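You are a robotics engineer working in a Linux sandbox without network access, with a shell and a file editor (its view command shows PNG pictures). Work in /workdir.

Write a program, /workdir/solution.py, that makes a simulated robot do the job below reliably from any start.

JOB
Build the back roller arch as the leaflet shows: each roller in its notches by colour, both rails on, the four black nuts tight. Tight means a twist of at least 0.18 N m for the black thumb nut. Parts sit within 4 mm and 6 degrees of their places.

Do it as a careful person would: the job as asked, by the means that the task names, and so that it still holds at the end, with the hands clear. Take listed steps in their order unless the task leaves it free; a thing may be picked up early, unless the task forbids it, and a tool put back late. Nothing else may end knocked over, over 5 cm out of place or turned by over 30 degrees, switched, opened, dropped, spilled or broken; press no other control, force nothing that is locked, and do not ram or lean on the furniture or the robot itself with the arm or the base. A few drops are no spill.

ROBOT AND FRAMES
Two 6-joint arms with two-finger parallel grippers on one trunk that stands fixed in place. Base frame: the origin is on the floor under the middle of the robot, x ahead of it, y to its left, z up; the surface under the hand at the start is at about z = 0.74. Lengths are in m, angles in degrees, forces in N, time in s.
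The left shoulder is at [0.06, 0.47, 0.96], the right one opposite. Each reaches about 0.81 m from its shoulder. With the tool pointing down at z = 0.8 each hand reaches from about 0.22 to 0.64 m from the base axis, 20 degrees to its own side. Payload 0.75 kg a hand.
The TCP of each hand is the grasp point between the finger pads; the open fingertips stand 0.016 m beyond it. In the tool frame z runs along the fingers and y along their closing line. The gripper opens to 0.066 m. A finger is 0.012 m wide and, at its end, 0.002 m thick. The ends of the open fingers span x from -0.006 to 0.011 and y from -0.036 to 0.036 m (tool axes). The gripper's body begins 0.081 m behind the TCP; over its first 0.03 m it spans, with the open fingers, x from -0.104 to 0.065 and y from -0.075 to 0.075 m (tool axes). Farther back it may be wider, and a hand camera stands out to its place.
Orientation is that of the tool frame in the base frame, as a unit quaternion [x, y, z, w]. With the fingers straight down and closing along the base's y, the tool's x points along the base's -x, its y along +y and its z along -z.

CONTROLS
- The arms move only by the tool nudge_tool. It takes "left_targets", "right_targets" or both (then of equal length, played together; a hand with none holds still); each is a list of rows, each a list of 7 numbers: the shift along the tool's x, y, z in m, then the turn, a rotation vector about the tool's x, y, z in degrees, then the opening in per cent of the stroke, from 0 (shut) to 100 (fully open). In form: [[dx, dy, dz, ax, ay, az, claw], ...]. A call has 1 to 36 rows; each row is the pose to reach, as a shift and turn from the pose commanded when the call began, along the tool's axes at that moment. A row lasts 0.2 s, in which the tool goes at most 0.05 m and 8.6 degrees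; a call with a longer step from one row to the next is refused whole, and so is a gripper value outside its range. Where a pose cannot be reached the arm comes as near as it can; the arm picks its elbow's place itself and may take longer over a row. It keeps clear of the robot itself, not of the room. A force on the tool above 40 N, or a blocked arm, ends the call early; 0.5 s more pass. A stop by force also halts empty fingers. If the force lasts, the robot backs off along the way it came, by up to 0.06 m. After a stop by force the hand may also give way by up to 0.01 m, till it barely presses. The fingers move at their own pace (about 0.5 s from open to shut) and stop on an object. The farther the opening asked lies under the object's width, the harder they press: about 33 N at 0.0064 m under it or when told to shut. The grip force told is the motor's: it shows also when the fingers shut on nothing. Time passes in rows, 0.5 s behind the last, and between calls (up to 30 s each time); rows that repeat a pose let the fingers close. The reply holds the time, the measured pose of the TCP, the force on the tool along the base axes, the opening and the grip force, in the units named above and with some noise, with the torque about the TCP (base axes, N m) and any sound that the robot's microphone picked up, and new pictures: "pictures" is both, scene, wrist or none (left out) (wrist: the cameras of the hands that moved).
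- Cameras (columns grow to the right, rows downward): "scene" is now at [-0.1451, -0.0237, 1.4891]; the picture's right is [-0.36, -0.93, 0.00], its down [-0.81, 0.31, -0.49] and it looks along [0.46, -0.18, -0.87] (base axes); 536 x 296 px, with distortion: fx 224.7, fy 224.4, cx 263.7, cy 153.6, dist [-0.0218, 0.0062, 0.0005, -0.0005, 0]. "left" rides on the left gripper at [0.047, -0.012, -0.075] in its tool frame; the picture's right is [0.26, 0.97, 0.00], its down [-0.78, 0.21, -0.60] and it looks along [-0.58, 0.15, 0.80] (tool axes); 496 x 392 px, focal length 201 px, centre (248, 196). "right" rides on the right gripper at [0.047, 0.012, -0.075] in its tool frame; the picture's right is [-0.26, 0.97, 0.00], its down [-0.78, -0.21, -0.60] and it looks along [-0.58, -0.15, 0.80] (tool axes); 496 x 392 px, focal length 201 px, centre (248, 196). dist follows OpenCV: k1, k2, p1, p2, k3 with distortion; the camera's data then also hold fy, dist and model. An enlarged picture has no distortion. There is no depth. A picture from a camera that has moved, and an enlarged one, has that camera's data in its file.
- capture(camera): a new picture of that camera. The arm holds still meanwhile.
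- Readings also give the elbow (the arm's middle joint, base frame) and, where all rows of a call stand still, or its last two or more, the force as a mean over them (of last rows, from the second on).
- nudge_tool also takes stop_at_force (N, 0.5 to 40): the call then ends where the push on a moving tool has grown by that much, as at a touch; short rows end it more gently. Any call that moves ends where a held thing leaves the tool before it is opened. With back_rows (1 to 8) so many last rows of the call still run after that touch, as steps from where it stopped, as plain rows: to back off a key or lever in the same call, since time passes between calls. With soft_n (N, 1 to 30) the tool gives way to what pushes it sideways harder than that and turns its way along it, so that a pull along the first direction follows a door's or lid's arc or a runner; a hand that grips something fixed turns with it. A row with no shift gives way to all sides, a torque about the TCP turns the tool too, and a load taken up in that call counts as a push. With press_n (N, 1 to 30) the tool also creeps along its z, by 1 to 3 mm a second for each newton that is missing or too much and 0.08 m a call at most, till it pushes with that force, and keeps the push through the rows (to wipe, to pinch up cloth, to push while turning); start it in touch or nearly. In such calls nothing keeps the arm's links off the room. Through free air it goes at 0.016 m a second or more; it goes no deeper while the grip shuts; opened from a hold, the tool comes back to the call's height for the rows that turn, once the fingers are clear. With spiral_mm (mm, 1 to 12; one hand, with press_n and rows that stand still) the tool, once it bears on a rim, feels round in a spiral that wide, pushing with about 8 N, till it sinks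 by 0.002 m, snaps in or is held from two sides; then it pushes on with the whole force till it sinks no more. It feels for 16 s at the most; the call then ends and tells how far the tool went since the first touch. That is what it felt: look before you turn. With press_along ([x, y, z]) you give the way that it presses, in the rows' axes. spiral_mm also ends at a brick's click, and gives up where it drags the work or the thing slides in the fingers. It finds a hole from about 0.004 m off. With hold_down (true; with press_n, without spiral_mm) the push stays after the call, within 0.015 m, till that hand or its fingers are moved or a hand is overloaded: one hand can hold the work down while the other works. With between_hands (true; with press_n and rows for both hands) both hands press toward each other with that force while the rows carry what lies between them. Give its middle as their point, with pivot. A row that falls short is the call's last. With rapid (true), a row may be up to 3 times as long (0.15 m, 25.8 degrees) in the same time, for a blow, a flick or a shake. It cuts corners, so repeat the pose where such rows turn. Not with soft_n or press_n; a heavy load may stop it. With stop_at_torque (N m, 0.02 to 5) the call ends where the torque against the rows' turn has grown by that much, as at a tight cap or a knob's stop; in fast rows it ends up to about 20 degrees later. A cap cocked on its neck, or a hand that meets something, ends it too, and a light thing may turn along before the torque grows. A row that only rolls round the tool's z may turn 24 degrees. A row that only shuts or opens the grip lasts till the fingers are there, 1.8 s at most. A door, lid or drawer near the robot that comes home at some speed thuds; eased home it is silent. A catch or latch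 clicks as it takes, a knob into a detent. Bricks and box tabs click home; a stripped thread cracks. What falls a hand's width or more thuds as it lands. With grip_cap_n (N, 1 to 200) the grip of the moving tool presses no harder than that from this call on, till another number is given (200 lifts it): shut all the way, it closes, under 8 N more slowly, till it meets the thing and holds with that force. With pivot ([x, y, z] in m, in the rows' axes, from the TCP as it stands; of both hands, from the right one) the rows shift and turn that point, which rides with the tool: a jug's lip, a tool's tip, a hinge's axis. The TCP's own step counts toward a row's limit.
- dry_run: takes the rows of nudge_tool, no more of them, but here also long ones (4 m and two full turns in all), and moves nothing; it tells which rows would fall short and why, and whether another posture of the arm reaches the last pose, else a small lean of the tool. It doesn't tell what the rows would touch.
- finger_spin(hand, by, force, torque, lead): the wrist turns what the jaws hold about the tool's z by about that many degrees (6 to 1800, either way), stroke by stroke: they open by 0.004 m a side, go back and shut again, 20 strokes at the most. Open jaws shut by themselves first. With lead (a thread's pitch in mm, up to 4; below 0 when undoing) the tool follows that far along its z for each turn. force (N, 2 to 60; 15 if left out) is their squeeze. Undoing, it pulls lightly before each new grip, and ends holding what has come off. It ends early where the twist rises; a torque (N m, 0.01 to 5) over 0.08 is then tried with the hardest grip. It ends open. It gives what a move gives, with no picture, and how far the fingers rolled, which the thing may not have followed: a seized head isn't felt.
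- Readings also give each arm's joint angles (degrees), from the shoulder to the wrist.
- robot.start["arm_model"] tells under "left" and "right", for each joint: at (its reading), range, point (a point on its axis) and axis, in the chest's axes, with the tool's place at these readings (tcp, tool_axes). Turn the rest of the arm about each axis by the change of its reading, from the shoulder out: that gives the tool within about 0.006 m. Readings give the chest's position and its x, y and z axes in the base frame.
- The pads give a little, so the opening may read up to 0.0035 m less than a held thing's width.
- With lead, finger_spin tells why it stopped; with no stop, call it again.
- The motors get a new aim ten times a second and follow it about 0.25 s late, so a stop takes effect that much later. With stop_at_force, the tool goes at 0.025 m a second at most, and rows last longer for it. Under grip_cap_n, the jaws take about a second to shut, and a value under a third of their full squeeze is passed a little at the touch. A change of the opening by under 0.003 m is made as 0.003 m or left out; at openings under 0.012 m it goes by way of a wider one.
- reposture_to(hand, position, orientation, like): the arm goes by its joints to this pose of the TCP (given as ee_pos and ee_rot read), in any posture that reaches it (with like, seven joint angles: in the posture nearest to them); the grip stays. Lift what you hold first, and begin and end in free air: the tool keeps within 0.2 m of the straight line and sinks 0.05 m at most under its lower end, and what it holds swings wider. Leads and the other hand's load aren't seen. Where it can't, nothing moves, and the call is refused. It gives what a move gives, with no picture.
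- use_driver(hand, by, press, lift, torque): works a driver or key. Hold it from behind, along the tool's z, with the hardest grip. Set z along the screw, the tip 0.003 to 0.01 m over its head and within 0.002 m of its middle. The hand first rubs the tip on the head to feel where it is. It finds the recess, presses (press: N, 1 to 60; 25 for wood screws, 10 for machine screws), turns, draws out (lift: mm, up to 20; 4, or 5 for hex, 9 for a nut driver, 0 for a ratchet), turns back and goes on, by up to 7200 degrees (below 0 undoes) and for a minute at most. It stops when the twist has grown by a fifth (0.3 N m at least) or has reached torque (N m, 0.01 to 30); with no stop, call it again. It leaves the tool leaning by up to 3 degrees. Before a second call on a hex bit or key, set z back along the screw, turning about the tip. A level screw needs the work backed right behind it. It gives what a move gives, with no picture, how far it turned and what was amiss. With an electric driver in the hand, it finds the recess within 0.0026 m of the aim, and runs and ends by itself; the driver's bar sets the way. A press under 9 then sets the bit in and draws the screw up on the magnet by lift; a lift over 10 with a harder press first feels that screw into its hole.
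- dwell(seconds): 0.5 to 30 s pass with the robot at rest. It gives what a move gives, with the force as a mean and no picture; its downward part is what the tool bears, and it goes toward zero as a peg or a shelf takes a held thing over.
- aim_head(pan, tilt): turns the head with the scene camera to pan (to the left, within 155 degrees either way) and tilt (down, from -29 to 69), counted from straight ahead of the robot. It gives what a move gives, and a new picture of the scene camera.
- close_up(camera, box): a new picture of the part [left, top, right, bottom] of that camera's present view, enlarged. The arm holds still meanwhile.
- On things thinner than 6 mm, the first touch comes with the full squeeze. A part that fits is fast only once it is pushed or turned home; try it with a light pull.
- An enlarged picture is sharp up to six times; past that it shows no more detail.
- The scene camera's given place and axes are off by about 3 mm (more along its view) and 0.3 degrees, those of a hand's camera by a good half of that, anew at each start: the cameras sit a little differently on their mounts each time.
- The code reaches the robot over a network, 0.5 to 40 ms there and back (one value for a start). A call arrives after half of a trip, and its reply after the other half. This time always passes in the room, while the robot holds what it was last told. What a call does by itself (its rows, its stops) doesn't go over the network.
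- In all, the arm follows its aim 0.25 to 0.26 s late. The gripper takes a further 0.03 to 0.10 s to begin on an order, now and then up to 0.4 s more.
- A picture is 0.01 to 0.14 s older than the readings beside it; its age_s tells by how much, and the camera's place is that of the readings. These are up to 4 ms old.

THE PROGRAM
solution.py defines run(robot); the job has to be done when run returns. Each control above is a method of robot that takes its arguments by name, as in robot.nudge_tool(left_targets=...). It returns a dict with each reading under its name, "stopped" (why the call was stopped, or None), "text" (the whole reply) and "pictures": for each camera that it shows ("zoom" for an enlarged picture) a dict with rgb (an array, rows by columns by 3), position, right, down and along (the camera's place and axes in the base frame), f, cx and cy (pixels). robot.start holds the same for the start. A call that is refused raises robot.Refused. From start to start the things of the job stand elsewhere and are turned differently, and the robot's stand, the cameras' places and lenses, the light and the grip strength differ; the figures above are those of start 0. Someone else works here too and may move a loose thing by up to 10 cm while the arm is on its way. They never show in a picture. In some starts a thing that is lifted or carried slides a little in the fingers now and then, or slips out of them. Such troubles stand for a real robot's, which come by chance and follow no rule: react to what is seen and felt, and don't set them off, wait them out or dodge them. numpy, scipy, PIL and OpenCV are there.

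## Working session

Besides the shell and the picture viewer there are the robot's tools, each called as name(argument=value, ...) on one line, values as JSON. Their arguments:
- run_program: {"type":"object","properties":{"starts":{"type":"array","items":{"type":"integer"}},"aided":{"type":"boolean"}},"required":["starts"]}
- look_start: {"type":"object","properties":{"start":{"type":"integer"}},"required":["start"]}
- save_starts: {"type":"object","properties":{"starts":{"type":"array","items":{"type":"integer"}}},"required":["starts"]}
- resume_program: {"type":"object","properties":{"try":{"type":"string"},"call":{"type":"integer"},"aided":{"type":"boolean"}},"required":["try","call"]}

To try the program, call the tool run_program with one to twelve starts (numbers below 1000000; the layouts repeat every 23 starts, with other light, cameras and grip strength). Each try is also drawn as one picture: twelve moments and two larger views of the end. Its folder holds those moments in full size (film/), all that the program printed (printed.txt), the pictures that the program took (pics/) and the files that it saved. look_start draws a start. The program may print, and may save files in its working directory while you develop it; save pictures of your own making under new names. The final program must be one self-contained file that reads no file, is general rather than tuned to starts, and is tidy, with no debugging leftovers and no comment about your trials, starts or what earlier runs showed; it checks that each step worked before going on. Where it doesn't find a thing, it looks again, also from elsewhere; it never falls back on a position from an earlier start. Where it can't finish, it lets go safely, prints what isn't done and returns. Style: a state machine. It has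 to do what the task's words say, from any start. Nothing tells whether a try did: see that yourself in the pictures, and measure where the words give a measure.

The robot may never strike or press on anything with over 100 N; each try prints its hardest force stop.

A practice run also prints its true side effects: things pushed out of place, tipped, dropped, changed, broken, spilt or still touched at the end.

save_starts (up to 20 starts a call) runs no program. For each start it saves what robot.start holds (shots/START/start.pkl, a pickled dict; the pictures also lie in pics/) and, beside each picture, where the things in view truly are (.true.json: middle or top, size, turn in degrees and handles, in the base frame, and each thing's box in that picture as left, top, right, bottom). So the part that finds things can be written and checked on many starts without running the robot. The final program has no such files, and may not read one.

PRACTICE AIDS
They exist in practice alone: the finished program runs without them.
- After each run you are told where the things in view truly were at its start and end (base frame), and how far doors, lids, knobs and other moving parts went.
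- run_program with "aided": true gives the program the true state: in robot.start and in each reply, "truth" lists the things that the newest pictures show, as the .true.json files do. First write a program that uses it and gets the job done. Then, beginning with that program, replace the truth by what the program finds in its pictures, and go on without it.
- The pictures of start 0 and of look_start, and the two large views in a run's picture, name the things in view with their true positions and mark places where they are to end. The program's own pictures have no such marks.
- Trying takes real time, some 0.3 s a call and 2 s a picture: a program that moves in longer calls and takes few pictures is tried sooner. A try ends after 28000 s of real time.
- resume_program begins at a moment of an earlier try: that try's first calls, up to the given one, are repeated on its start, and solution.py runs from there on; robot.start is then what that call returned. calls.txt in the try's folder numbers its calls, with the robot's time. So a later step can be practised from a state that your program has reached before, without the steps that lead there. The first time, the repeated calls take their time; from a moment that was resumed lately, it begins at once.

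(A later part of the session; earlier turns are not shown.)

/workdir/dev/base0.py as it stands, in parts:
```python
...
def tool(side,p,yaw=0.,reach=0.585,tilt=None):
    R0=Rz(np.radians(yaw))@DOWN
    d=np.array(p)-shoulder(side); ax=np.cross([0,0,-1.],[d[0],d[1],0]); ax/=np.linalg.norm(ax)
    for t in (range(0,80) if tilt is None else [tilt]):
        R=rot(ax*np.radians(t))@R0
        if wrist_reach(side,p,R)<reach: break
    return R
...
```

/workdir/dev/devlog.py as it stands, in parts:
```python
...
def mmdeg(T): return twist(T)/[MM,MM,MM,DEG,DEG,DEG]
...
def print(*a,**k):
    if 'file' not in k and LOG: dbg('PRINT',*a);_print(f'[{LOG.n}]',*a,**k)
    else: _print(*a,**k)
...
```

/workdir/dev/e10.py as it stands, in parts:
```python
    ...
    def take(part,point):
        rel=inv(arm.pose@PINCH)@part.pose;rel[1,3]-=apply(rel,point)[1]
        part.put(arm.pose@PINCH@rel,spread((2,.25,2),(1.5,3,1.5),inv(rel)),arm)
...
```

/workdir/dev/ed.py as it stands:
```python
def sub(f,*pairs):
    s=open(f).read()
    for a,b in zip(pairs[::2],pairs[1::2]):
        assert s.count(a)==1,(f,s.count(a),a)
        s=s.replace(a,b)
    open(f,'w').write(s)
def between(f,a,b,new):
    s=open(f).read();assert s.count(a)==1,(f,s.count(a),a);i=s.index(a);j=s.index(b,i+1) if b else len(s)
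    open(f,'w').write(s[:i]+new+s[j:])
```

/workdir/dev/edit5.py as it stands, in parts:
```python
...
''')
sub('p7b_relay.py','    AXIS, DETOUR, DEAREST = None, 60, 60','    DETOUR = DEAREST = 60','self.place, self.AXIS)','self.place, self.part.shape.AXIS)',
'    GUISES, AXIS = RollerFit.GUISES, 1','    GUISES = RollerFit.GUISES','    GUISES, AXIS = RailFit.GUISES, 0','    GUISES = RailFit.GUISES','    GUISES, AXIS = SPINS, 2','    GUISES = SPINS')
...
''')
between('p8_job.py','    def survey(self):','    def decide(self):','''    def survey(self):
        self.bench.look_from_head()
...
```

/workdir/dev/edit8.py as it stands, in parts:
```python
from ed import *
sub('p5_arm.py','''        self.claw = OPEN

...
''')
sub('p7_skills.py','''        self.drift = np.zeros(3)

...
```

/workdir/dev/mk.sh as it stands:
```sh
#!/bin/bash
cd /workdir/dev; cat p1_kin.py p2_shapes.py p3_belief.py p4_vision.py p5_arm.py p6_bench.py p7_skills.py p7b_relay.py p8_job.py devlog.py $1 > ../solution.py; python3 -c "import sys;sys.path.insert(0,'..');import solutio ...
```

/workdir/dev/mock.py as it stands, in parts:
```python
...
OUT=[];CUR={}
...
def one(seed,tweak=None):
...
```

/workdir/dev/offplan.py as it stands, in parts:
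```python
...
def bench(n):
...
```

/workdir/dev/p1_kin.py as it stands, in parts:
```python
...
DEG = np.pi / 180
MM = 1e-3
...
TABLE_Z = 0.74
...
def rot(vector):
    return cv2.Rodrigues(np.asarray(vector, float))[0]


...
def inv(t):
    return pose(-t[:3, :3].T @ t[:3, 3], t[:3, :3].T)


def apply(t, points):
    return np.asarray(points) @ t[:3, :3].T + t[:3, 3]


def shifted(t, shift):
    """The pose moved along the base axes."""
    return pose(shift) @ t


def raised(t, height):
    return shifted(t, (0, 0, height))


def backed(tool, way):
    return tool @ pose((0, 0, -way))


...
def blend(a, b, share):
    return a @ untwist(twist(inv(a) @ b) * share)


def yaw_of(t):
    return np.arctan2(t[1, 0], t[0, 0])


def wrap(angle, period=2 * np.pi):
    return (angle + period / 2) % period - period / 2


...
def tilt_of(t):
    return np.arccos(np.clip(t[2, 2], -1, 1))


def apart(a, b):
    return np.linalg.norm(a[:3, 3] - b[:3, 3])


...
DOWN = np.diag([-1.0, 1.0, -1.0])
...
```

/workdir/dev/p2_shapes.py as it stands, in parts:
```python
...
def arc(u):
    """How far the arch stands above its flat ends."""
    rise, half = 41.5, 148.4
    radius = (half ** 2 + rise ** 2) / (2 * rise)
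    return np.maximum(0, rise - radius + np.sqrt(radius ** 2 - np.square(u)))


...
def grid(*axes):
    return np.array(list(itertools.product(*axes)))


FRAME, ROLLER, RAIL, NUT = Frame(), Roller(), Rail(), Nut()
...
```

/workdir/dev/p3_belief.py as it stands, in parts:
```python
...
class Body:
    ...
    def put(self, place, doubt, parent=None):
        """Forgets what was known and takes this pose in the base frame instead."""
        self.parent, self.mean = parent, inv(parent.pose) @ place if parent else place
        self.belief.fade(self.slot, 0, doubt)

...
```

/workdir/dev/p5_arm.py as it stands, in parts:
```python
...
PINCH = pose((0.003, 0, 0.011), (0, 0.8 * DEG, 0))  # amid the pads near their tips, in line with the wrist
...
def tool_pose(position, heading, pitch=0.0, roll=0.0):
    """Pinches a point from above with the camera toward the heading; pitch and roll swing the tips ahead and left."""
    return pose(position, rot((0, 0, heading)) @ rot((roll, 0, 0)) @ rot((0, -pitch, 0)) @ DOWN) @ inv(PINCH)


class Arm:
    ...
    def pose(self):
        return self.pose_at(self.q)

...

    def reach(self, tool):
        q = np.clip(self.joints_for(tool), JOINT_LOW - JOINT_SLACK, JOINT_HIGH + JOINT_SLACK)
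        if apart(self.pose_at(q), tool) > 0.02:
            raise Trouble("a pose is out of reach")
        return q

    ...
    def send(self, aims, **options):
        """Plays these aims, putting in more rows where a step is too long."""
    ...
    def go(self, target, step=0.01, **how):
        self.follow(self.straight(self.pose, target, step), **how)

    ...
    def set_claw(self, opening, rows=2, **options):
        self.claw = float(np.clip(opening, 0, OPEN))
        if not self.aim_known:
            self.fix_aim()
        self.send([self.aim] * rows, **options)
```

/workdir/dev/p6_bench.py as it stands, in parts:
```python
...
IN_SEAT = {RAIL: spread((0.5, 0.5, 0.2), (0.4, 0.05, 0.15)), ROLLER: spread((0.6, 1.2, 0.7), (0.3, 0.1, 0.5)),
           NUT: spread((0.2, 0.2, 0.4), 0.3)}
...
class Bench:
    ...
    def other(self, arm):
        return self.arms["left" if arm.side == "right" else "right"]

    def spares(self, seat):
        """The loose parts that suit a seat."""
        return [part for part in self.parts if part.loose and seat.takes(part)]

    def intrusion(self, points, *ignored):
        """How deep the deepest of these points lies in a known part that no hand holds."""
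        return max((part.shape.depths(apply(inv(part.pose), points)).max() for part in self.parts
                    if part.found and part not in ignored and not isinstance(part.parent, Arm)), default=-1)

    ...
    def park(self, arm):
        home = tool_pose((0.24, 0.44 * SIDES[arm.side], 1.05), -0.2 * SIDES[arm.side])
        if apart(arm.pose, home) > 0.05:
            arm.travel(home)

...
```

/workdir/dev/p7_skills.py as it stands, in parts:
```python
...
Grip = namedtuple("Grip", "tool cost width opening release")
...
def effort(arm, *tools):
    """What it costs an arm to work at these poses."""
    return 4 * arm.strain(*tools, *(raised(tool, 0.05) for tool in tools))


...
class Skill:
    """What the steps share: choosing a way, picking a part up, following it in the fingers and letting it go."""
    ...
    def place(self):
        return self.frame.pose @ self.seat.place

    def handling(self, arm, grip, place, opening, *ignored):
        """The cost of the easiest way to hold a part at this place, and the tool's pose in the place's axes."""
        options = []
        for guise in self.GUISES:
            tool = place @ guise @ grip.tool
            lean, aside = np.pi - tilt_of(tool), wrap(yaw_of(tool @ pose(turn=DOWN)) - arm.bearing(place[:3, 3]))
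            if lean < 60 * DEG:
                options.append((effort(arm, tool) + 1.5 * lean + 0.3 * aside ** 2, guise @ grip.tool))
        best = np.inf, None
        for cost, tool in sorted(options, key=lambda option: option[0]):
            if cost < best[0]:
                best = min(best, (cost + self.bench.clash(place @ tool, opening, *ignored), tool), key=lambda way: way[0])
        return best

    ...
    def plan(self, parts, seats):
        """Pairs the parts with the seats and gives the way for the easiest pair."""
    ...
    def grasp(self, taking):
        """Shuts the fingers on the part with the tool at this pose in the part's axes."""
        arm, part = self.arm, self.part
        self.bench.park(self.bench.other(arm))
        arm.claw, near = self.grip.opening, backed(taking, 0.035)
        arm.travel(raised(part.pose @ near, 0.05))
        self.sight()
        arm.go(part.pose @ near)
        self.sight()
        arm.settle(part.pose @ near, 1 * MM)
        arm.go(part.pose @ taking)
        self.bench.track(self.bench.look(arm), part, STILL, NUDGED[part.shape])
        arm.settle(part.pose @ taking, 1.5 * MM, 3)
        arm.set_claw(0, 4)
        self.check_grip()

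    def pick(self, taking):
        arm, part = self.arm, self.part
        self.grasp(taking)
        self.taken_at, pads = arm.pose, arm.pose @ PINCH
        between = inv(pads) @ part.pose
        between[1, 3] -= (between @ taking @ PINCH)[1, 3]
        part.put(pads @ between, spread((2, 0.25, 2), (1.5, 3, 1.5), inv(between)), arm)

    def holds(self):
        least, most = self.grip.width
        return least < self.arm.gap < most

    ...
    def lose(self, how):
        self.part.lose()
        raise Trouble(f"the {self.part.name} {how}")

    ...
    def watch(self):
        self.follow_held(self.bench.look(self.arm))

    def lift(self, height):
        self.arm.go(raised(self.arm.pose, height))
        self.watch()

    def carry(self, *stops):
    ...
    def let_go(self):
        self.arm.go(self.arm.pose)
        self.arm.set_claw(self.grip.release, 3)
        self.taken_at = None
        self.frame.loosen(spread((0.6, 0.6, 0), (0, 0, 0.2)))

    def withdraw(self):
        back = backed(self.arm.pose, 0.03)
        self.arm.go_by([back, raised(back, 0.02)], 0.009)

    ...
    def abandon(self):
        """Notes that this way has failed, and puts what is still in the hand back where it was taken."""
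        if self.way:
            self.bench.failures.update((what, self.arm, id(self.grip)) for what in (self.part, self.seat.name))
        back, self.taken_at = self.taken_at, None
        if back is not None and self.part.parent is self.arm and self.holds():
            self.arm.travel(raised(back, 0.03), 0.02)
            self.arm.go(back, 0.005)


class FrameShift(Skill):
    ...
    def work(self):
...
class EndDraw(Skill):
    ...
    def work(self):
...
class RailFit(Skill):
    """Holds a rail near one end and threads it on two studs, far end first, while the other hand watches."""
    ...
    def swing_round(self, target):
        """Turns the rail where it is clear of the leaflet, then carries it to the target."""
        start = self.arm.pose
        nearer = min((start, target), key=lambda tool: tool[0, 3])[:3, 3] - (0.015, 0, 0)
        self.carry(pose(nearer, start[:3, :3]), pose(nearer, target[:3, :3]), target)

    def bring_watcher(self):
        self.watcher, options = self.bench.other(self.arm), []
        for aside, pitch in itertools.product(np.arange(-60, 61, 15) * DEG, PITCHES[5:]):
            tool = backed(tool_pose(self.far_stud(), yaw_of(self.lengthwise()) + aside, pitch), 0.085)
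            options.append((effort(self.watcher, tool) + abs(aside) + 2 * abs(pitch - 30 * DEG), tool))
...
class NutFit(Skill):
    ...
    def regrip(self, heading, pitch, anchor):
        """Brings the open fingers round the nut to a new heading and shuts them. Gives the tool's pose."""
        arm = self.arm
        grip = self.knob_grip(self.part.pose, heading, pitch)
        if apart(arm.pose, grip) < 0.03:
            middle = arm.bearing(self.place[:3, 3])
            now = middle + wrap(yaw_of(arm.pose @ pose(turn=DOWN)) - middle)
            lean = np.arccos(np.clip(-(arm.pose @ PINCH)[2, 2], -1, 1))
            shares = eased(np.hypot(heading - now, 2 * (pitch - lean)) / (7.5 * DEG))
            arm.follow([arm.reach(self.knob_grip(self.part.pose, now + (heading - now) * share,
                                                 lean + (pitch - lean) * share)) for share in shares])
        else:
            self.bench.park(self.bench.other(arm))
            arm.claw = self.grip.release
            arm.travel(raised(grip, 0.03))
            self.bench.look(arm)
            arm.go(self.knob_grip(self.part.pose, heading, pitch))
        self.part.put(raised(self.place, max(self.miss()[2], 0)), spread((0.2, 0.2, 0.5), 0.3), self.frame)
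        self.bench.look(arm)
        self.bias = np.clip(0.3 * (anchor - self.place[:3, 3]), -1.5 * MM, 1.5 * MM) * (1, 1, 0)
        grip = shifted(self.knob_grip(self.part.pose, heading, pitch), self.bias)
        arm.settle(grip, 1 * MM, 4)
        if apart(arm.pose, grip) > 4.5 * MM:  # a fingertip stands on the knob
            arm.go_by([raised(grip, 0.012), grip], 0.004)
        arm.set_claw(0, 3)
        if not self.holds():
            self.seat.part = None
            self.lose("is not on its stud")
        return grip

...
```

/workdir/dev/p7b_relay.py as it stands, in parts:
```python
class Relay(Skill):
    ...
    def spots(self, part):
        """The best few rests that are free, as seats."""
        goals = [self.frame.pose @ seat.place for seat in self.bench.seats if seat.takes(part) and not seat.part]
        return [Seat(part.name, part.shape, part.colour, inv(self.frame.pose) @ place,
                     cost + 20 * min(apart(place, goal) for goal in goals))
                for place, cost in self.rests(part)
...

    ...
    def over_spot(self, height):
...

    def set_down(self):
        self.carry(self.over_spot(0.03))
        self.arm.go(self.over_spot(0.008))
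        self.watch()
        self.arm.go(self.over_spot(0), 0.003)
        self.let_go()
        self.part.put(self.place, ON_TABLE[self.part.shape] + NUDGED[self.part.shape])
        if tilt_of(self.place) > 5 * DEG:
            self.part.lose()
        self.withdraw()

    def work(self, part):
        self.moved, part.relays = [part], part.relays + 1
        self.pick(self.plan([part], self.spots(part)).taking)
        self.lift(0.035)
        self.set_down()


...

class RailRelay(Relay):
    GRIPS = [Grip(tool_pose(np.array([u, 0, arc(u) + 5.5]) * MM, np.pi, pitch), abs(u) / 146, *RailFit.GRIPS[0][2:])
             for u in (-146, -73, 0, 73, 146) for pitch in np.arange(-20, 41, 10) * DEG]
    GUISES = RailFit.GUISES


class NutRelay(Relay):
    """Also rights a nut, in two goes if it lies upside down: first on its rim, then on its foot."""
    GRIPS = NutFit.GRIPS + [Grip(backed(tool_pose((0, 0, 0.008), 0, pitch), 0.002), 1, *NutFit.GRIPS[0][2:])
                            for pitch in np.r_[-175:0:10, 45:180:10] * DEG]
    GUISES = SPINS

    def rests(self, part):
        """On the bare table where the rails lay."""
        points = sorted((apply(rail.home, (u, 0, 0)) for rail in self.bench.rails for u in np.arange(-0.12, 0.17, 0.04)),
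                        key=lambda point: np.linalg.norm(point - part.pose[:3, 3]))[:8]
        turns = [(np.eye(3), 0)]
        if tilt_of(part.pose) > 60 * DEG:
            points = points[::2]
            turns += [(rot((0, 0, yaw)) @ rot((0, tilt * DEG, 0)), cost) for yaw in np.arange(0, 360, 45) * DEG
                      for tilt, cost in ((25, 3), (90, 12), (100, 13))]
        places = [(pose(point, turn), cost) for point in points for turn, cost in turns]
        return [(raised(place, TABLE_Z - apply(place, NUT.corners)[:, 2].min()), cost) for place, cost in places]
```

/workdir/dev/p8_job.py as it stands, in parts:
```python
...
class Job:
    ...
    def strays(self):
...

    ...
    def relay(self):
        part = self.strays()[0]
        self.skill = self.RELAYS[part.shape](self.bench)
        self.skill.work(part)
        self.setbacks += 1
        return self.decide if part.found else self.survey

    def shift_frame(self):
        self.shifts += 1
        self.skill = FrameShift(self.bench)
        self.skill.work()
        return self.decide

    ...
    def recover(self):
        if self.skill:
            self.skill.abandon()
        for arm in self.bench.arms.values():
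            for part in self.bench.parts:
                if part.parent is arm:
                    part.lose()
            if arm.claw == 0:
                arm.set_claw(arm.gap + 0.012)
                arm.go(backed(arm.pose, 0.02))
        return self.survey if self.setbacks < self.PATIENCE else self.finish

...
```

View /workdir/v/a.png

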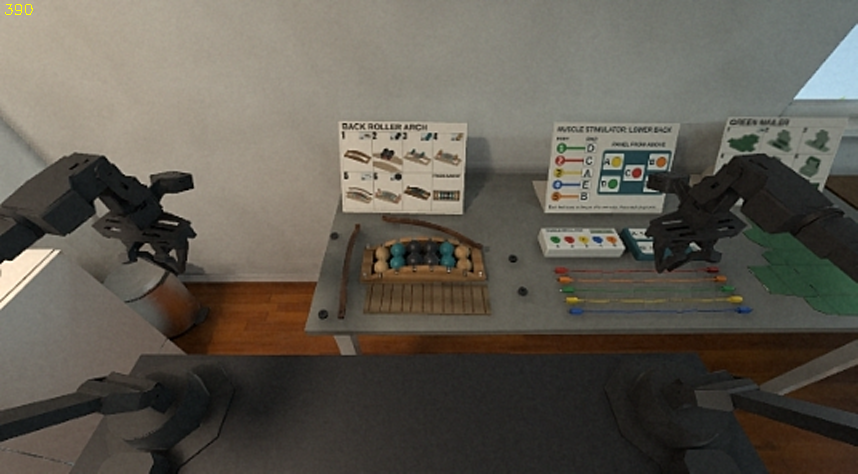

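```bash
cd /workdir/dev; mkdir -p old/v31; cp p*.py devlog.py old/v31/; cat ed.py; cat > edit9.py <<'E'
from ed import *
sub('p5_arm.py','''    def reach(self, tool):''','''    def heading(self, tool):
        """Where the hand's camera points round the upright, counted so that the wrist's limits are not passed."""
        bearing = self.bearing(tool[:3, 3])
        return bearing + wrap(yaw_of(tool @ pose(turn=DOWN)) - bearing)

    def reach(self, tool):''')
sub('p5_arm.py','''        self.send([self.aim] * rows, **options)
''','''        self.send([self.aim] * rows, **options)

    def back_off(self):
        """Opens the fingers if they are shut, and draws them back."""
        if self.claw == 0:
            self.set_claw(self.gap + 0.012)
        self.go(backed(self.pose, 0.02))
''')
sub('p7_skills.py','''            middle = arm.bearing(self.place[:3, 3])
            now = middle + wrap(yaw_of(arm.pose @ pose(turn=DOWN)) - middle)
            lean = np.arccos(np.clip(-(arm.pose @ PINCH)[2, 2], -1, 1))
''','''            now, lean = arm.heading(arm.pose), np.pi - tilt_of(arm.pose @ PINCH)
''')
sub('p7_skills.py','''            lean, aside = np.pi - tilt_of(tool), wrap(yaw_of(tool @ pose(turn=DOWN)) - arm.bearing(place[:3, 3]))
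            if lean < 60 * DEG:
''','''            lean = np.pi - tilt_of(tool)
            if lean < 60 * DEG:
                aside = arm.heading(tool) - arm.bearing(tool[:3, 3])
''')
sub('p7_skills.py','''        self.bench.park(self.bench.other(arm))
        arm.claw, near =''','''        if not part.parent:
            self.bench.park(self.bench.other(arm))
        arm.claw, near =''')
sub('p7_skills.py','''        self.arm.go(raised(self.arm.pose, height))
        self.watch()
''','''        start = self.arm.pose
        self.arm.go(raised(start, height))
        if self.arm.pose[2, 3] - start[2, 3] < height / 3:
            self.let_go()
            self.withdraw()
            self.lose("does not come free")
        self.watch()
''')
sub('p7_skills.py','''        if back is not None and self.part.parent is self.arm and self.holds():
''','''        if back is not None and self.arm.gap > 0.003:
            self.bench.other(self.arm).back_off()
            self.bench.park(self.bench.other(self.arm))
''')
sub('p7b_relay.py','''    def set_down(self):
        self.carry(self.over_spot(0.03))
''','''    def take(self, part):
        self.moved, part.relays = [part], part.relays + 1
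        self.pick(self.plan([part], self.spots(part)).taking)

    def set_down(self):
        self.taken_at = self.over_spot(0)
        self.carry(self.over_spot(0.03))
''')
sub('p7b_relay.py','''        self.moved, part.relays = [part], part.relays + 1
        self.pick(self.plan([part], self.spots(part)).taking)
        self.lift(0.035)
''','''        self.take(part)
        self.lift(0.035)
''')
between('p7b_relay.py','class RailRelay(Relay):','class NutRelay(Relay):','''class RailRelay(Relay):
    GRIPS = [Grip(tool_pose(np.array([u, 0, max(arc(u) + 3, 7)]) * MM, np.pi, pitch), abs(u) / 146, *RailFit.GRIPS[0][2:])
             for u in (-146, -73, 0, 73, 146) for pitch in np.arange(-20, 41, 10) * DEG]
    GUISES = RailFit.GUISES

    def ways(self, parts, seats):
        """Keeps off a hand that holds the rail out."""
        return [way for way in super().ways(parts, seats) if not way.part.parent
                or way.arm is not way.part.parent and apart(way.part.pose @ way.taking, way.part.parent.pose) > 0.14]

    def carry(self, target):
        """Turns the rail the way round that the wrist allows."""
        start = self.arm.pose
        half = pose(turn=(0, 0, (self.arm.heading(target) - self.arm.heading(start)) / 2))
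        middle = blend(half @ start, inv(half) @ target, 0.5)
        super().carry(pose((start + target)[:3, 3] / 2, middle[:3, :3]), target)


class RailOffer(RailRelay):
    """Takes a rail that lies on its side by its faces and holds it out, rolled halfway, for the other hand."""
    GRIPS = [Grip(pose(np.array([u, 1, arc(u) + RAIL.THICK / 2]) * MM, (0, np.arctan(arc(u - 0.5) - arc(u + 0.5)), 0))
                  @ pose(turn=(-np.pi / 2, 0, 0)) @ tool_pose((0, 0, 0), heading, pitch), abs(u) / 146, (0.005, 0.0105),
                  0.028, 0.028)
             for u, heading, pitch in grid((-120, -60, 0, 60, 120), (0, np.pi), np.arange(-15, 46, 15) * DEG)]

    def rests(self, part):
        return [(pose((0.41, 0, TABLE_Z + 0.11), (roll * DEG, 0, 0)), 0) for roll in (-45, 45)]

    def set_down(self):
        self.carry(self.over_spot(0))

    def leave(self):
        self.let_go()
        self.withdraw()
        self.bench.park(self.arm)


''')
sub('p8_job.py','''        part = self.strays()[0]
        self.skill = self.RELAYS''','''        part = self.strays()[0]
        if part.shape is RAIL and tilt_of(part.pose) > 50 * DEG:
            return self.right_rail
        self.skill = self.RELAYS''')
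sub('p8_job.py','''    def shift_frame(self):''','''    def right_rail(self):
        rail, giver, taker = self.strays()[0], RailOffer(self.bench), RailRelay(self.bench)
        self.skill = giver
        giver.work(rail)
        taker.take(rail)
        giver.leave()
        self.skill = taker
        taker.watch()
        taker.set_down()
        self.setbacks += 1
        return self.decide

    def shift_frame(self):''')
sub('p8_job.py','''                arm.set_claw(arm.gap + 0.012)
                arm.go(backed(arm.pose, 0.02))
''','''                arm.back_off()
''')
E
python3 edit9.py; grep -n "class \|def " p7b_relay.py; cat devlog.py; cat mock.py
```

```text
def sub(f,*pairs):
    s=open(f).read()
    for a,b in zip(pairs[::2],pairs[1::2]):
        assert s.count(a)==1,(f,s.count(a),a)
        s=s.replace(a,b)
    open(f,'w').write(s)
def between(f,a,b,new):
    s=open(f).read();assert s.count(a)==1,(f,s.count(a),a);i=s.index(a);j=s.index(b,i+1) if b else len(s)
    open(f,'w').write(s[:i]+new+s[j:])
1:class Relay(Skill):
5:    def rests(self, part):
9:    def spots(self, part):
17:    def placing(self, arm, grip, seat):
20:    def over_spot(self, height):
23:    def take(self, part):
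27:    def set_down(self):
39:    def work(self, part):
45:class RollerRelay(Relay):
53:class RailRelay(Relay):
58:    def ways(self, parts, seats):
63:    def carry(self, target):
71:class RailOffer(RailRelay):
78:    def rests(self, part):
81:    def set_down(self):
84:    def leave(self):
90:class NutRelay(Relay):
96:    def rests(self, part):


# ---------------------------------------------------------------- DEV ONLY
import pickle, time, traceback
np.set_printoptions(precision=2, suppress=True, linewidth=200)
class Log:
    def __init__(s,robot):
        s.robot=robot; s.start=robot.start; s.Refused=robot.Refused; s.log=[('start',{},s.strip(robot.start))]; s.n=0; s.notes=[]; s.last=robot.start; s.t=0
    def strip(s,r):
        r=dict(r); r['pictures']={c:{k:(v if k!='rgb' else cv2.imencode('.png',v)[1]) for k,v in p.items()} for c,p in (r.get('pictures') or {}).items()}; return r
    def __getattr__(s,name):
        def f(**kw):
            r=getattr(s.robot,name)(**kw);r['_pic']=s.n+1;[p.__setitem__('n',s.n+1) for p in (r.get('pictures') or {}).values()]; s.n+=1; s.last=r; s.t=r.get('t',s.t)
            if r.get('stopped'): dbg('   !! stopped',s.n,r['stopped'])
            s.log.append((name,kw,s.strip(r))); return r
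        return f
    def save(s): pickle.dump(s.log,open('log.pkl','wb')); pickle.dump(s.notes,open('notes.pkl','wb'))
LOG=None
def say(*a): print(f'[{LOG.n} t{LOG.t:.0f}]',*[f'{x:.2f}' if isinstance(x,float) else x for x in a])
def truth(name,r=None): return [t for t in (r or LOG.last).get('truth',[]) if name in t['name']]
def mmdeg(T): return twist(T)/[MM,MM,MM,DEG,DEG,DEG]
_obs=Bench.observe
def _observe(self,view,part):
    before=inv(view.camera.pose)@part.pose
    fit=_obs(self,view,part)
    if fit.count:
        px,_,_,_,sh=fit.project(fit.pose)
        LOG.notes.append(('fit',view.n,part.name,fit.quality,fit.count,px[sh].astype(np.float32),mmdeg(inv(before)@fit.pose),np.sqrt(np.diag(fit.cov))/[MM,MM,MM,DEG,DEG,DEG],fit.pose,fit.points[sh].astype(np.float32),fit.tint))
    return fit
Bench.observe=_observe
_vi=View.__init__
def _vinit(self,picture,*a):
    self.n=picture.get('n',0);_vi(self,picture,*a)
View.__init__=_vinit
_tr=Bench.track
def _track(self,views,part,*shifts):
    p0=part.pose;q=_tr(self,views,part,*shifts)
    LOG.notes.append(('track',views[-1].n,part.name,q,mmdeg(inv(p0)@part.pose),'held' if isinstance(part.parent,Arm) else 'seated' if part.parent else 'loose'))
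    return q
Bench.track=_track
DBG=None
def dbg(*a):
    global DBG
    if DBG is None: DBG=open('dbg.txt','w')
    print(f'[{LOG.n} t{LOG.t:.0f}]',*[f'{x:.2f}' if isinstance(x,float) else str(x).replace('\n','') for x in a],file=DBG,flush=True)
say=dbg
def wrapm(cls,name,show):
    f=getattr(cls,name)
    def g(self,*a,**k):
        r=f(self,*a,**k);dbg(cls.__name__+'.'+name,*show(self,r,*a));return r
    setattr(cls,name,g)
_print=print
def print(*a,**k):
    if 'file' not in k and LOG: dbg('PRINT',*a);_print(f'[{LOG.n}]',*a,**k)
    else: _print(*a,**k)
lastq=lambda n=2:np.array([x[3] for x in LOG.notes if x[0]=='track'][-n:])
wrapm(Bench,'look_from_head',lambda s,r:['missing',[p.name for p in s.parts if not p.found]])
wrapm(Bench,'look_from_above',lambda s,r,*a:[a,'missing',[p.name for p in s.parts if not p.found]])
wrapm(FrameShift,'best_place',lambda s,r:[mmdeg(s.frame.pose),None if r is None else mmdeg(r)])
wrapm(EndDraw,'work',lambda s,r:[s.arm.side,mmdeg(s.frame.pose),[round(s.wanted(a)*1000) for a in s.bench.arms.values()]])
wrapm(FrameShift,'work',lambda s,r:[mmdeg(s.frame.pose)])
wrapm(Skill,'sight',lambda s,r:[s.part.name,lastq()])
wrapm(Skill,'pick',lambda s,r,*a:[s.part.name,s.arm.side,s.arm.gap*1000,s.part.pose[:3,3]*1000])
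wrapm(Skill,'follow_held',lambda s,r,*a:[lastq(),'in hand',(inv(PINCH)@s.part.mean@s.grip.tool@PINCH)[:3,3]*1000 if isinstance(s,RailFit) else (inv(PINCH)@s.part.mean)[:3,3]*1000,'d',[x for x in LOG.notes if x[0]=='track'][-1][4].round(1),
   'miss',(s.axle_misses() if isinstance(s,RollerFit) else s.hole_misses() if isinstance(s,RailFit) else s.miss() if isinstance(s,NutFit) else np.zeros(1)).ravel().round(4)*1000])
def lean(t): return round(180-tilt_of(t)/DEG)
def wayinfo(s,w): return [w.seat.name,w.arm.side,'cost',float(w.cost),'grip',[g is w.grip for g in s.GRIPS].index(True),'lean',lean(w.part.pose@w.taking),lean(w.placing if not isinstance(w.placing,tuple) else w.placing[0]),round(w.placing[1]/DEG) if isinstance(w.placing,tuple) else '']
wrapm(Skill,'plan',lambda s,r,*a:wayinfo(s,r))
wrapm(NutFit,'regrip',lambda s,r,*a:[lastq(),s.miss()*1000,'off',mmdeg(inv(r)@s.arm.pose).round(1),s.arm.gap*1000,'frame',mmdeg(s.frame.pose)[[0,1,5]].round(1)])
_ls=Skill.leave_seated
def _leave(s):
    dbg('SEATED',s.seat.name,lastq(),mmdeg(inv(s.place)@s.part.pose).round(1));_ls(s)
Skill.leave_seated=_leave
def main(robot): Job(robot).run();print('t',LOG.t,'cpu',round(time.process_time()))
def run(robot):
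    global LOG
    LOG=robot=Log(robot)
    try: main(robot)
    except Exception: traceback.print_exc(file=__import__('sys').stdout)
    finally: robot.save()
wrapm(Bench,'inspect',lambda s,r,p,pt:[p.name,pt*1000,p.found,mmdeg(p.pose).round(),'tilt',round(tilt_of(p.pose)/DEG)])
_finds=Bench.finds
def _f(s,view,part,count,tumbled):
    if tumbled and hasattr(LOG,'log') and LOG.__class__.__name__=='Log':
        st=dict(arms={k:(a.mean.copy(),a.q.copy(),a.gap,a.base.mean,a.camera.mean) for k,a in s.arms.items()},cov=s.belief.cov.astype(np.float64).copy(),head=s.head.mean,sc=s.scene_camera.mean,
                parts=[(p.found,p.pose,p.parent is s.frame) for p in s.parts],part=s.parts.index(part),cam=next((k for k,a in s.arms.items() if a.camera is view.camera),'scene'),n=view.n)
        LOG.notes.append(('state',view.n,st))
    r=_finds(s,view,part,count,tumbled)
    if tumbled: dbg('finds',view.n,part.name,[(round(float(f.quality),2),(f.place[:3,3]*1000).round().astype(int).tolist(),round(tilt_of(f.place)/DEG)) for f in r[:4]])
    return r
Bench.finds=_f
import io,base64,zlib
SHAPES=dict(FRAME=FRAME,ROLLER=ROLLER,RAIL=RAIL,NUT=NUT)
def freeze(job):
    class P(pickle.Pickler):
        def persistent_id(s,o):
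            if o is job.robot: return 'robot'
            if isinstance(o,Shape): return next(k for k,v in SHAPES.items() if v is o)
            if isinstance(o,type) and globals().get(o.__name__) is o and o.__name__ not in('Counter',): return 'class '+o.__name__
    f=io.BytesIO();d=dict(job.__dict__,skill=None);ov=job.bench.__dict__.pop('overview',None);P(f).dump(d);job.bench.overview=ov
    return zlib.compress(f.getvalue())
def thaw(robot,blob):
    class U(pickle.Unpickler):
        def persistent_load(s,k): return robot if k=='robot' else globals()[k[6:]] if k.startswith('class ') else SHAPES[k]
    job=Job(robot) if 0 else Job.__new__(Job);job.__dict__=U(io.BytesIO(zlib.decompress(blob))).load()
    return job
_decide=Job.decide
def _dec(s):
    if isinstance(LOG,Log):
        try: LOG.notes.append(('job',LOG.n,freeze(s)))
        except Exception as e: dbg('freeze failed',e)
    return _decide(s)
Job.decide=_dec
"""kinematic mock: perfect vision and following; random joint offsets"""
import sys,traceback
from offplan import *
class Lg: n=0;t=0;notes=[('track',0,'',1.,np.zeros(6),'')]
S.LOG=Lg
OUT=[];CUR={}
def dbg(*a):
    if a[0] in('Skill.plan',):
        nm=''.join(x[0] for x in a[1].split()[:-1])+a[1].split()[-1][:2]
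        sk=type(CUR['job'].skill).__name__
        if 'Relay' in sk: OUT.append(f'RELAY:{nm}{a[2][0].upper()}{a[4]:.0f}({a[8]},{a[9]})')
        elif a[4]>(12 if 'near rail' in a[1] else 3.6) : OUT.append(f'{nm}{a[2][0].upper()}{a[4]:.0f}g{a[6]}({a[8]},{a[9]}{","+str(a[10]) if a[10] else ""})')
    elif a[0]=='EndDraw.work': OUT.append(f'D{a[1][0]}{a[2][0]:.0f}/{a[2][5]:.0f}')
    elif a[0]=='stroke' and a[4]<110: OUT.append(f'span{a[4]:.0f}')
S.dbg=S.say=dbg
def pr(*a,**k):
    if 'Trouble' in a[0]:
        tb=traceback.extract_tb(a[1].__traceback__);OUT.append('T['+'>'.join(f.name for f in tb if f.name not in('g','run','assemble','work'))+']')
    else: OUT.append(a[0][:40])
S.print=pr
def check(arm,path):
    b=arm.bench;worst=(1,'')
    for q in path:
        t=arm.pose_at(q)
        c=b.clearance(apply(t,GRIPPER_BODY))
        if c<worst[0]: worst=(c,'body')
        pts=apply(t,np.vstack([GRIPPER_BODY,fingers(round(arm.claw or arm.gap,3)).probes[::5]]))
        c=-b.intrusion(pts[len(GRIPPER_BODY):],getattr(CUR['job'].skill,'part',None))+.004
        if c<worst[0]: worst=(c,'finger')
        for p in b.parts[1:]:
            if p.parent is arm: pts=np.vstack([pts,apply(t@p.mean,p.shape.corners)])
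        o=b.other(arm);c=-Hand(OPEN,True).depths(apply(inv(o.pose),pts)).max()-.005
        if c<worst[0]: worst=(c,'other')
        near=(np.abs(pts[:,1]-CUR['yc'])<.2)
        if near.any():
            c=(CUR['lx']+(pts[near,2]-TABLE_Z)*.25-pts[near,0]).min()
            if c<worst[0]: worst=(c,'leaflet')
    if worst[0]<0: OUT.append(f'!{worst[1]}{worst[0]*1000:.0f}@'+'>'.join(f.name for f in traceback.extract_stack()[-6:-2] if f.name not in('g','run','assemble','work')))
def follow(arm,path,press=0.,**o):
    check(arm,path[::2] if 'stop_at_torque' not in o else path[::6])
    q0=np.array([arm.q]+list(path))
    if np.abs(np.diff(q0,axis=0)).max()>25*DEG: OUT.append('!jump')
    arm.q=path[-1]
    if 'stop_at_torque' in o and CUR['job'].skill.miss()[2]<.0005: raise Stopped('torque')
Arm.follow=follow
def settle(arm,target,*a): arm.q=arm.reach(target)
Arm.settle=settle
def set_claw(arm,opening,*a,**k):
    arm.claw=float(np.clip(opening,0,OPEN));arm.gap=arm.claw or np.mean(CUR['job'].skill.grip.width)
Arm.set_claw=set_claw
Bench.track=lambda *a:.8
Bench.hand_view=lambda *a:None
Bench.review=lambda *a:None
Bench.aim_head=Bench.scene_view=lambda *a:None
NutFit.twist=lambda s:.4
_pick=Skill.pick
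def pick(s,t):
    _pick(s,t)
    if s.part.shape is not FRAME: s.part.mean=PINCH@untwist(CUR['rng'].normal(size=6)*[.001,0,.001,0,.03,0])@inv(PINCH)@s.part.mean
Skill.pick=pick
def one(seed,tweak=None):
    n=seed%23;OUT.clear();b=bench(n);rng=CUR['rng']=np.random.default_rng(seed)
    for a in b.arms.values(): a.mean[:6]=rng.normal(size=6)*np.array([.5,.5,.7,2.5,2,2.5])*DEG
    CUR['yc']=b.frame.pose[1,3];CUR['lx']=LEAF[n]
    j=Job.__new__(Job);S_B=S.Bench;S.Bench=lambda r:b;j.__init__(b.robot);S.Bench=S_B;b.robot.Refused=ZeroDivisionError;CUR['job']=j
    if tweak: tweak(b,rng)
    t0=time.process_time()
    try: j.run()
    except Exception: OUT.append(traceback.format_exc()[-400:])
    return f'{seed} '+' '.join(OUT).replace('The arch is built.','OK')+f' {time.process_time()-t0:.0f}s'
LEAF={n:[t for t in things(n) if 'rest' in t['name']][0]['centre'][0]+.39 for n in range(23)}
if __name__=='__main__':
    from multiprocessing import Pool
    for l in Pool(2).imap(one,eval(sys.argv[1])): _=sys.stdout.write(l+'\n')
```

```bash
cd /workdir/dev; ./mk.sh; cat > mock2.py <<'E'
from mock import *
import mock
Skill.holds=lambda s:True
def tweak(b,rng):
    for seat in b.seats[:6]:
        p=b.spares(seat)[0];p.put(b.frame.pose@seat.place,IN_SEAT[ROLLER],b.frame);seat.part,seat.done=p,True
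    b.frame.mean=shifted(b.frame.mean,(0.5-b.frame.mean[0,3],0,0))
    r=b.rails[rng.integers(2)]
    for _ in range(1000):
        pl=pose((rng.uniform(.33,.68),b.frame.pose[1,3]+rng.uniform(-.28,.28),TABLE_Z+.008),rot((0,0,rng.uniform(0,6.3)))@rot((np.pi/2,0,0)))
        pts=apply(pl,RAIL.corners)
        if b.intrusion(pts,r)<-.002 and .3<pts[:,0].min() and pts[:,0].max()<CUR['lx']-.01 and np.abs(apply(inv(b.frame.pose),pts)[:,:2]/(.18,.064)).max(1).min()>1: break
    r.mean=pl;OUT.append(f'{pl[0,3]:.2f},{pl[1,3]:.2f},{yaw_of(pl)/DEG:.0f}')
    for s in b.seats[8:]: s.done=True;s.part=b.nuts[0]
    b.follow_frame=lambda v:.8
def dbg(*a):
    if a[0]=='Skill.plan' and a[1]=='rail': OUT.append(f'{a[2][0].upper()}{a[4]:.0f}g{a[6]}({a[8]},{a[9]})')
S.dbg=dbg
def two(seed): return one(seed,tweak)
if __name__=='__main__':
    from multiprocessing import Pool
    for l in Pool(2).imap(two,eval(sys.argv[1])): _=sys.stdout.write(l[:260]+'\n')
E
OMP_NUM_THREADS=1 python3 mock2.py "range(30)"
```

```text
0 0.63,-0.09,108 T[right_rail>take>plan>cheapest] T[right_rail>take>plan>cheapest] T[right_rail>take>plan>cheapest] T[right_rail>take>plan>cheapest] T[right_rail>take>plan>cheapest] T[right_rail>take>plan>cheapest] T[right_rail>take>plan>cheapest] T[right_rail
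1 0.64,-0.12,99 T[right_rail>take>plan>cheapest] T[right_rail>take>plan>cheapest] T[right_rail>take>plan>cheapest] T[right_rail>take>plan>cheapest] T[right_rail>take>plan>cheapest] T[right_rail>take>plan>cheapest] T[right_rail>take>plan>cheapest] T[right_rail>
2 0.64,0.05,115 T[right_rail>take>plan>cheapest] T[right_rail>take>plan>cheapest] T[right_rail>take>plan>cheapest] T[right_rail>take>plan>cheapest] T[right_rail>take>plan>cheapest] T[right_rail>take>plan>cheapest] T[right_rail>take>plan>cheapest] T[right_rail>
3 0.54,-0.18,65 R6g0(14,84) L7g23(44,1) !other-14@pick>grasp>go !other-12@right_rail>leave>let_go>go !other-13@right_rail>leave>withdraw>go_by OK 2s
4 0.61,0.15,133 L8g45(14,84) R8g23(45,1) !other-9@pick>grasp>go !other-11@right_rail>leave>let_go>go !other-11@right_rail>leave>withdraw>go_by OK 2s
5 0.67,0.26,-55 L6g1(1,90) T[right_rail>take>plan>cheapest] ^^^^^^^^^^^^^^^^^
  File "/workdir/solution.py", line 2277, in _f
    r=_finds(s,view,part,count,tumbled)
  File "/workdir/solution.py", line 1209, in finds
    for place in hunt(view, part.shape, np.
6 0.60,-0.26,75 R7g11(1,90) T[right_rail>take>plan>cheapest] ^^^^^^^^^^^^^^^^^
  File "/workdir/solution.py", line 2277, in _f
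    r=_finds(s,view,part,count,tumbled)
  File "/workdir/solution.py", line 1209, in finds
    for place in hunt(view, part.shape, np
7 0.54,-0.33,13 R7g0(14,84) T[right_rail>take>plan>cheapest] ^^^^^^^^^^^^^^^^^
  File "/workdir/solution.py", line 2277, in _f
    r=_finds(s,view,part,count,tumbled)
  File "/workdir/solution.py", line 1209, in finds
    for place in hunt(view, part.shape, np
8 0.39,0.05,-102 L5g21(1,90) T[right_rail>take>plan>cheapest] ^^^^^^^^^^^^^^^^^
  File "/workdir/solution.py", line 2277, in _f
    r=_finds(s,view,part,count,tumbled)
  File "/workdir/solution.py", line 1209, in finds
    for place in hunt(view, part.shape, n
9 0.62,0.14,-77 L7g11(1,90) R10g4(48,21) !other-1@pick>grasp>travel !other-10@pick>grasp>go !other-8@pick>grasp>go OK 2s
10 0.37,-0.16,-83 R4g26(1,90) T[right_rail>take>plan>cheapest] ^^^^^^^^^^^^^^^^^
  File "/workdir/solution.py", line 2277, in _f
    r=_finds(s,view,part,count,tumbled)
  File "/workdir/solution.py", line 1209, in finds
    for place in hunt(view, part.shape, 
11 0.40,0.10,78 L6g21(1,90) T[right_rail>take>plan>cheapest] ^^^^^^^^^^^^^^^^^
  File "/workdir/solution.py", line 2277, in _f
    r=_finds(s,view,part,count,tumbled)
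  File "/workdir/solution.py", line 1209, in finds
    for place in hunt(view, part.shape, np
12 0.63,-0.02,-78 T[right_rail>take>plan>cheapest] T[right_rail>take>plan>cheapest] T[right_rail>take>plan>cheapest] T[right_rail>take>plan>cheapest] T[right_rail>take>plan>cheapest] T[right_rail>take>plan>cheapest] T[right_rail>take>plan>cheapest] T[right_rai
13 0.48,0.16,148 L7g35(14,87) R8g30(45,1) !other-8@pick>grasp>go !other-19@pick>grasp>go !other-12@right_rail>leave>let_go>go !other-10@right_rail>leave>withdraw>go_by OK 2s
14 0.59,0.25,-86 L5g21(1,90) T[right_rail>take>plan>cheapest] ^^^^^^^^^^^^^^^^^
  File "/workdir/solution.py", line 2277, in _f
    r=_finds(s,view,part,count,tumbled)
  File "/workdir/solution.py", line 1209, in finds
    for place in hunt(view, part.shape, n
15 0.64,-0.09,84 T[right_rail>take>plan>cheapest] T[right_rail>take>plan>cheapest] T[right_rail>take>plan>cheapest] T[right_rail>take>plan>cheapest] T[right_rail>take>plan>cheapest] T[right_rail>take>plan>cheapest] T[right_rail>take>plan>cheapest] T[right_rail
16 0.35,0.25,-94 L5g21(1,90) T[right_rail>take>plan>cheapest] ^^^^^^^^^^^^^^^^^
  File "/workdir/solution.py", line 2277, in _f
    r=_finds(s,view,part,count,tumbled)
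  File "/workdir/solution.py", line 1209, in finds
    for place in hunt(view, part.shape, n
17 0.62,-0.18,-155 R6g36(1,90) T[right_rail>take>plan>cheapest] ^^^^^^^^^^^^^^^^^
  File "/workdir/solution.py", line 2277, in _f
    r=_finds(s,view,part,count,tumbled)
  File "/workdir/solution.py", line 1209, in finds
    for place in hunt(view, part.shape,
18 0.61,-0.24,-28 R6g26(1,90) T[right_rail>take>plan>cheapest] ^^^^^^^^^^^^^^^^^
  File "/workdir/solution.py", line 2277, in _f
    r=_finds(s,view,part,count,tumbled)
  File "/workdir/solution.py", line 1209, in finds
    for place in hunt(view, part.shape, 
19 0.63,0.17,155 L8g36(1,90) R8g30(45,1) !other-1@pick>grasp>go OK 2s
20 0.65,-0.16,52 R7g1(1,90) T[right_rail>take>plan>cheapest] ^^^^^^^^^^^^^^^^^
  File "/workdir/solution.py", line 2277, in _f
    r=_finds(s,view,part,count,tumbled)
  File "/workdir/solution.py", line 1209, in finds
    for place in hunt(view, part.shape, np
21 0.40,0.07,-108 R6g36(1,90) T[right_rail>take>plan>cheapest] ^^^^^^^^^^^^^^^^^
  File "/workdir/solution.py", line 2277, in _f
    r=_finds(s,view,part,count,tumbled)
  File "/workdir/solution.py", line 1209, in finds
    for place in hunt(view, part.shape, 
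22 0.45,-0.29,-72 R8g16(1,90) L9g29(46,9) OK 2s
23 0.59,-0.38,-124 R7g16(1,90) L8g30(45,1) OK 2s
24 0.58,-0.28,78 R7g25(14,90) L8g30(45,1) OK 2s
25 0.59,-0.25,30 R7g0(14,84) L7g23(43,1) !other-17@pick>grasp>go !other-13@right_rail>leave>let_go>go !other-14@right_rail>leave>withdraw>go_by OK 2s
26 0.52,0.19,122 L6g45(14,84) T[right_rail>take>plan>cheapest] ^^^^^^^^^^^^^^^^^
  File "/workdir/solution.py", line 2277, in _f
    r=_finds(s,view,part,count,tumbled)
  File "/workdir/solution.py", line 1209, in finds
    for place in hunt(view, part.shape, 
27 0.66,-0.12,-94 T[right_rail>take>plan>cheapest] T[right_rail>take>plan>cheapest] T[right_rail>take>plan>cheapest] T[right_rail>take>plan>cheapest] T[right_rail>take>plan>cheapest] T[right_rail>take>plan>cheapest] T[right_rail>take>plan>cheapest] T[right_rai
28 0.67,-0.19,122 T[right_rail>take>plan>cheapest] T[right_rail>take>plan>cheapest] T[right_rail>take>plan>cheapest] T[right_rail>take>plan>cheapest] T[right_rail>take>plan>cheapest] T[right_rail>take>plan>cheapest] T[right_rail>take>plan>cheapest] T[right_rai
29 0.63,0.06,67 T[right_rail>take>plan>cheapest] T[right_rail>take>plan>cheapest] T[right_rail>take>plan>cheapest] T[right_rail>take>plan>cheapest] T[right_rail>take>plan>cheapest] T[right_rail>take>plan>cheapest] T[right_rail>take>plan>cheapest] T[right_rail>
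```

```bash
cd /workdir/dev; cat > q18.py <<'E'
from offplan import *
b=bench(0);L,R=b.arms['left'],b.arms['right']
for p in b.parts: p.found=False
sk=RailRelay(b);so=RailOffer(b)
for x,y,z,yaw,roll in [(.41,0,.85,0,-45),(.41,0,.85,0,-35),(.41,-.05,.85,0,-35),(.41,0,.85,0,-55),(.44,0,.85,0,-45),(.41,0,.88,0,-45),(.41,0,.83,0,-45),(.38,0,.85,0,-45)]:
    pl=pose((x,y,z),rot((0,0,yaw*DEG))@rot((roll*DEG,0,0)))
    print((x,y,z,yaw,roll))
    for arm,s in ((L,sk),(R,so)):
        best={}
        for g in s.GRIPS:
            for guise in s.GUISES:
                t=pl@guise@g.tool
                if np.pi-tilt_of(t)<60*DEG:
                    u=round((inv(pl)@t@PINCH)[0,3]*1000);c=effort(arm,t)
                    if np.isfinite(c): best.setdefault(u,[]).append((round(c,1),round(np.arcsin(t[0,2])/DEG)))
        print('  ',arm.side,{u:(len(v),min(v)) for u,v in sorted(best.items())})
E
python3 q18.py | sed 's/np.float64//g'
```

```text
(0.41, 0, 0.85, 0, -45)
   left {-146: (3, ((0.0), -19)), -73: (5, ((0.0), -19)), 0: (6, ((0.0), -19)), 73: (6, ((0.0), -9)), 146: (6, ((0.0), 11))}
   right {-120: (3, ((0.0), -13)), -60: (2, ((0.0), -14)), 0: (7, ((0.0), -14)), 60: (8, ((0.0), -1)), 120: (6, ((0.0), 13))}
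(0.41, 0, 0.85, 0, -35)
   left {-146: (12, ((0.0), -19)), -73: (14, ((0.0), -19)), 0: (13, ((0.0), -19)), 73: (10, ((0.0), -1)), 146: (6, ((0.0), 19))}
   right {-120: (5, ((0.0), -14)), -60: (3, ((0.0), -14)), 0: (3, ((0.0), -14)), 60: (4, ((0.0), -14)), 120: (6, ((0.0), -1))}
(0.41, -0.05, 0.85, 0, -35)
   left {-146: (14, ((0.0), -41)), -73: (14, ((0.0), -31)), 0: (12, ((0.0), -11)), 73: (8, ((0.0), 9)), 146: (4, ((0.0), 31))}
   right {-120: (6, ((0.0), -14)), -60: (4, ((0.0), -14)), 0: (4, ((0.0), -14)), 60: (3, ((0.0), -14)), 120: (6, ((0.0), 1))}
(0.41, 0, 0.85, 0, -55)
   left {-146: (5, ((0.0), -19)), -73: (5, ((0.0), -19)), 0: (6, ((0.0), -19)), 73: (6, ((0.0), -19)), 146: (3, ((0.0), 1))}
   right {-120: (3, ((0.0), -13)), -60: (7, ((0.0), -14)), 0: (8, ((0.0), -16)), 60: (6, ((0.0), -1)), 120: (4, ((0.0), 28))}
(0.44, 0, 0.85, 0, -45)
   left {-146: (4, ((0.0), -19)), -73: (4, ((0.0), -19)), 0: (6, ((0.0), -19)), 73: (5, ((0.0), 1)), 146: (5, ((0.0), 21))}
   right {-120: (3, ((0.0), -13)), -60: (3, ((0.0), -14)), 0: (6, ((0.0), -14)), 60: (6, ((0.0), -1)), 120: (4, ((0.0), 28))}
(0.41, 0, 0.88, 0, -45)
   left {-146: (3, ((0.0), -19)), -73: (4, ((0.0), -19)), 0: (7, ((0.0), -19)), 73: (8, ((0.0), -9)), 146: (7, ((0.0), 11))}
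   right {-120: (2, ((0.0), -13)), -60: (3, ((0.0), -14)), 0: (6, ((0.0), -14)), 60: (8, ((0.0), -1)), 120: (6, ((0.0), 13))}
(0.41, 0, 0.83, 0, -45)
   left {-146: (3, ((0.0), -19)), -73: (4, ((0.0), -19)), 0: (5, ((0.0), -19)), 73: (6, ((0.0), -9)), 146: (5, ((0.0), 11))}
   right {-120: (3, ((0.0), -13)), -60: (2, ((0.0), -14)), 0: (5, ((0.0), -14)), 60: (8, ((0.0), -1)), 120: (6, ((0.0), 13))}
(0.38, 0, 0.85, 0, -45)
   left {-146: (3, ((0.0), -19)), -73: (5, ((0.0), -19)), 0: (4, ((0.0), -19)), 73: (6, ((0.0), -19)), 146: (6, ((0.0), 1))}
   right {-120: (3, ((0.0), -13)), -60: (3, ((0.0), -14)), 0: (7, ((0.0), -14)), 60: (8, ((0.0), -15)), 120: (8, ((0.0), -1))}
```

```bash
cd /workdir/dev; cat > q19.py <<'E'
from mock2 import *
w0=Skill.ways
def ways(s,parts,seats):
    r=w0(s,parts,seats)
    if parts[0].parent:
        p=parts[0]
        sys.stdout.write(f'{mmdeg(p.pose)} {len(seats)} {len(r)}\n')
        for w in sorted(r,key=lambda w:w.cost)[:40:3]: sys.stdout.write(f'{w.cost:.1f} {w.arm.side} {w.taking[:3,3]*1000} {apart(p.pose@w.taking,p.parent.pose):.3f}\n')
        raise SystemExit
    return r
Skill.ways=ways
two(8)
E
python3 q19.py
```

```text
[410.   0. 850.  45.  -0.   0.] 1 0
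```

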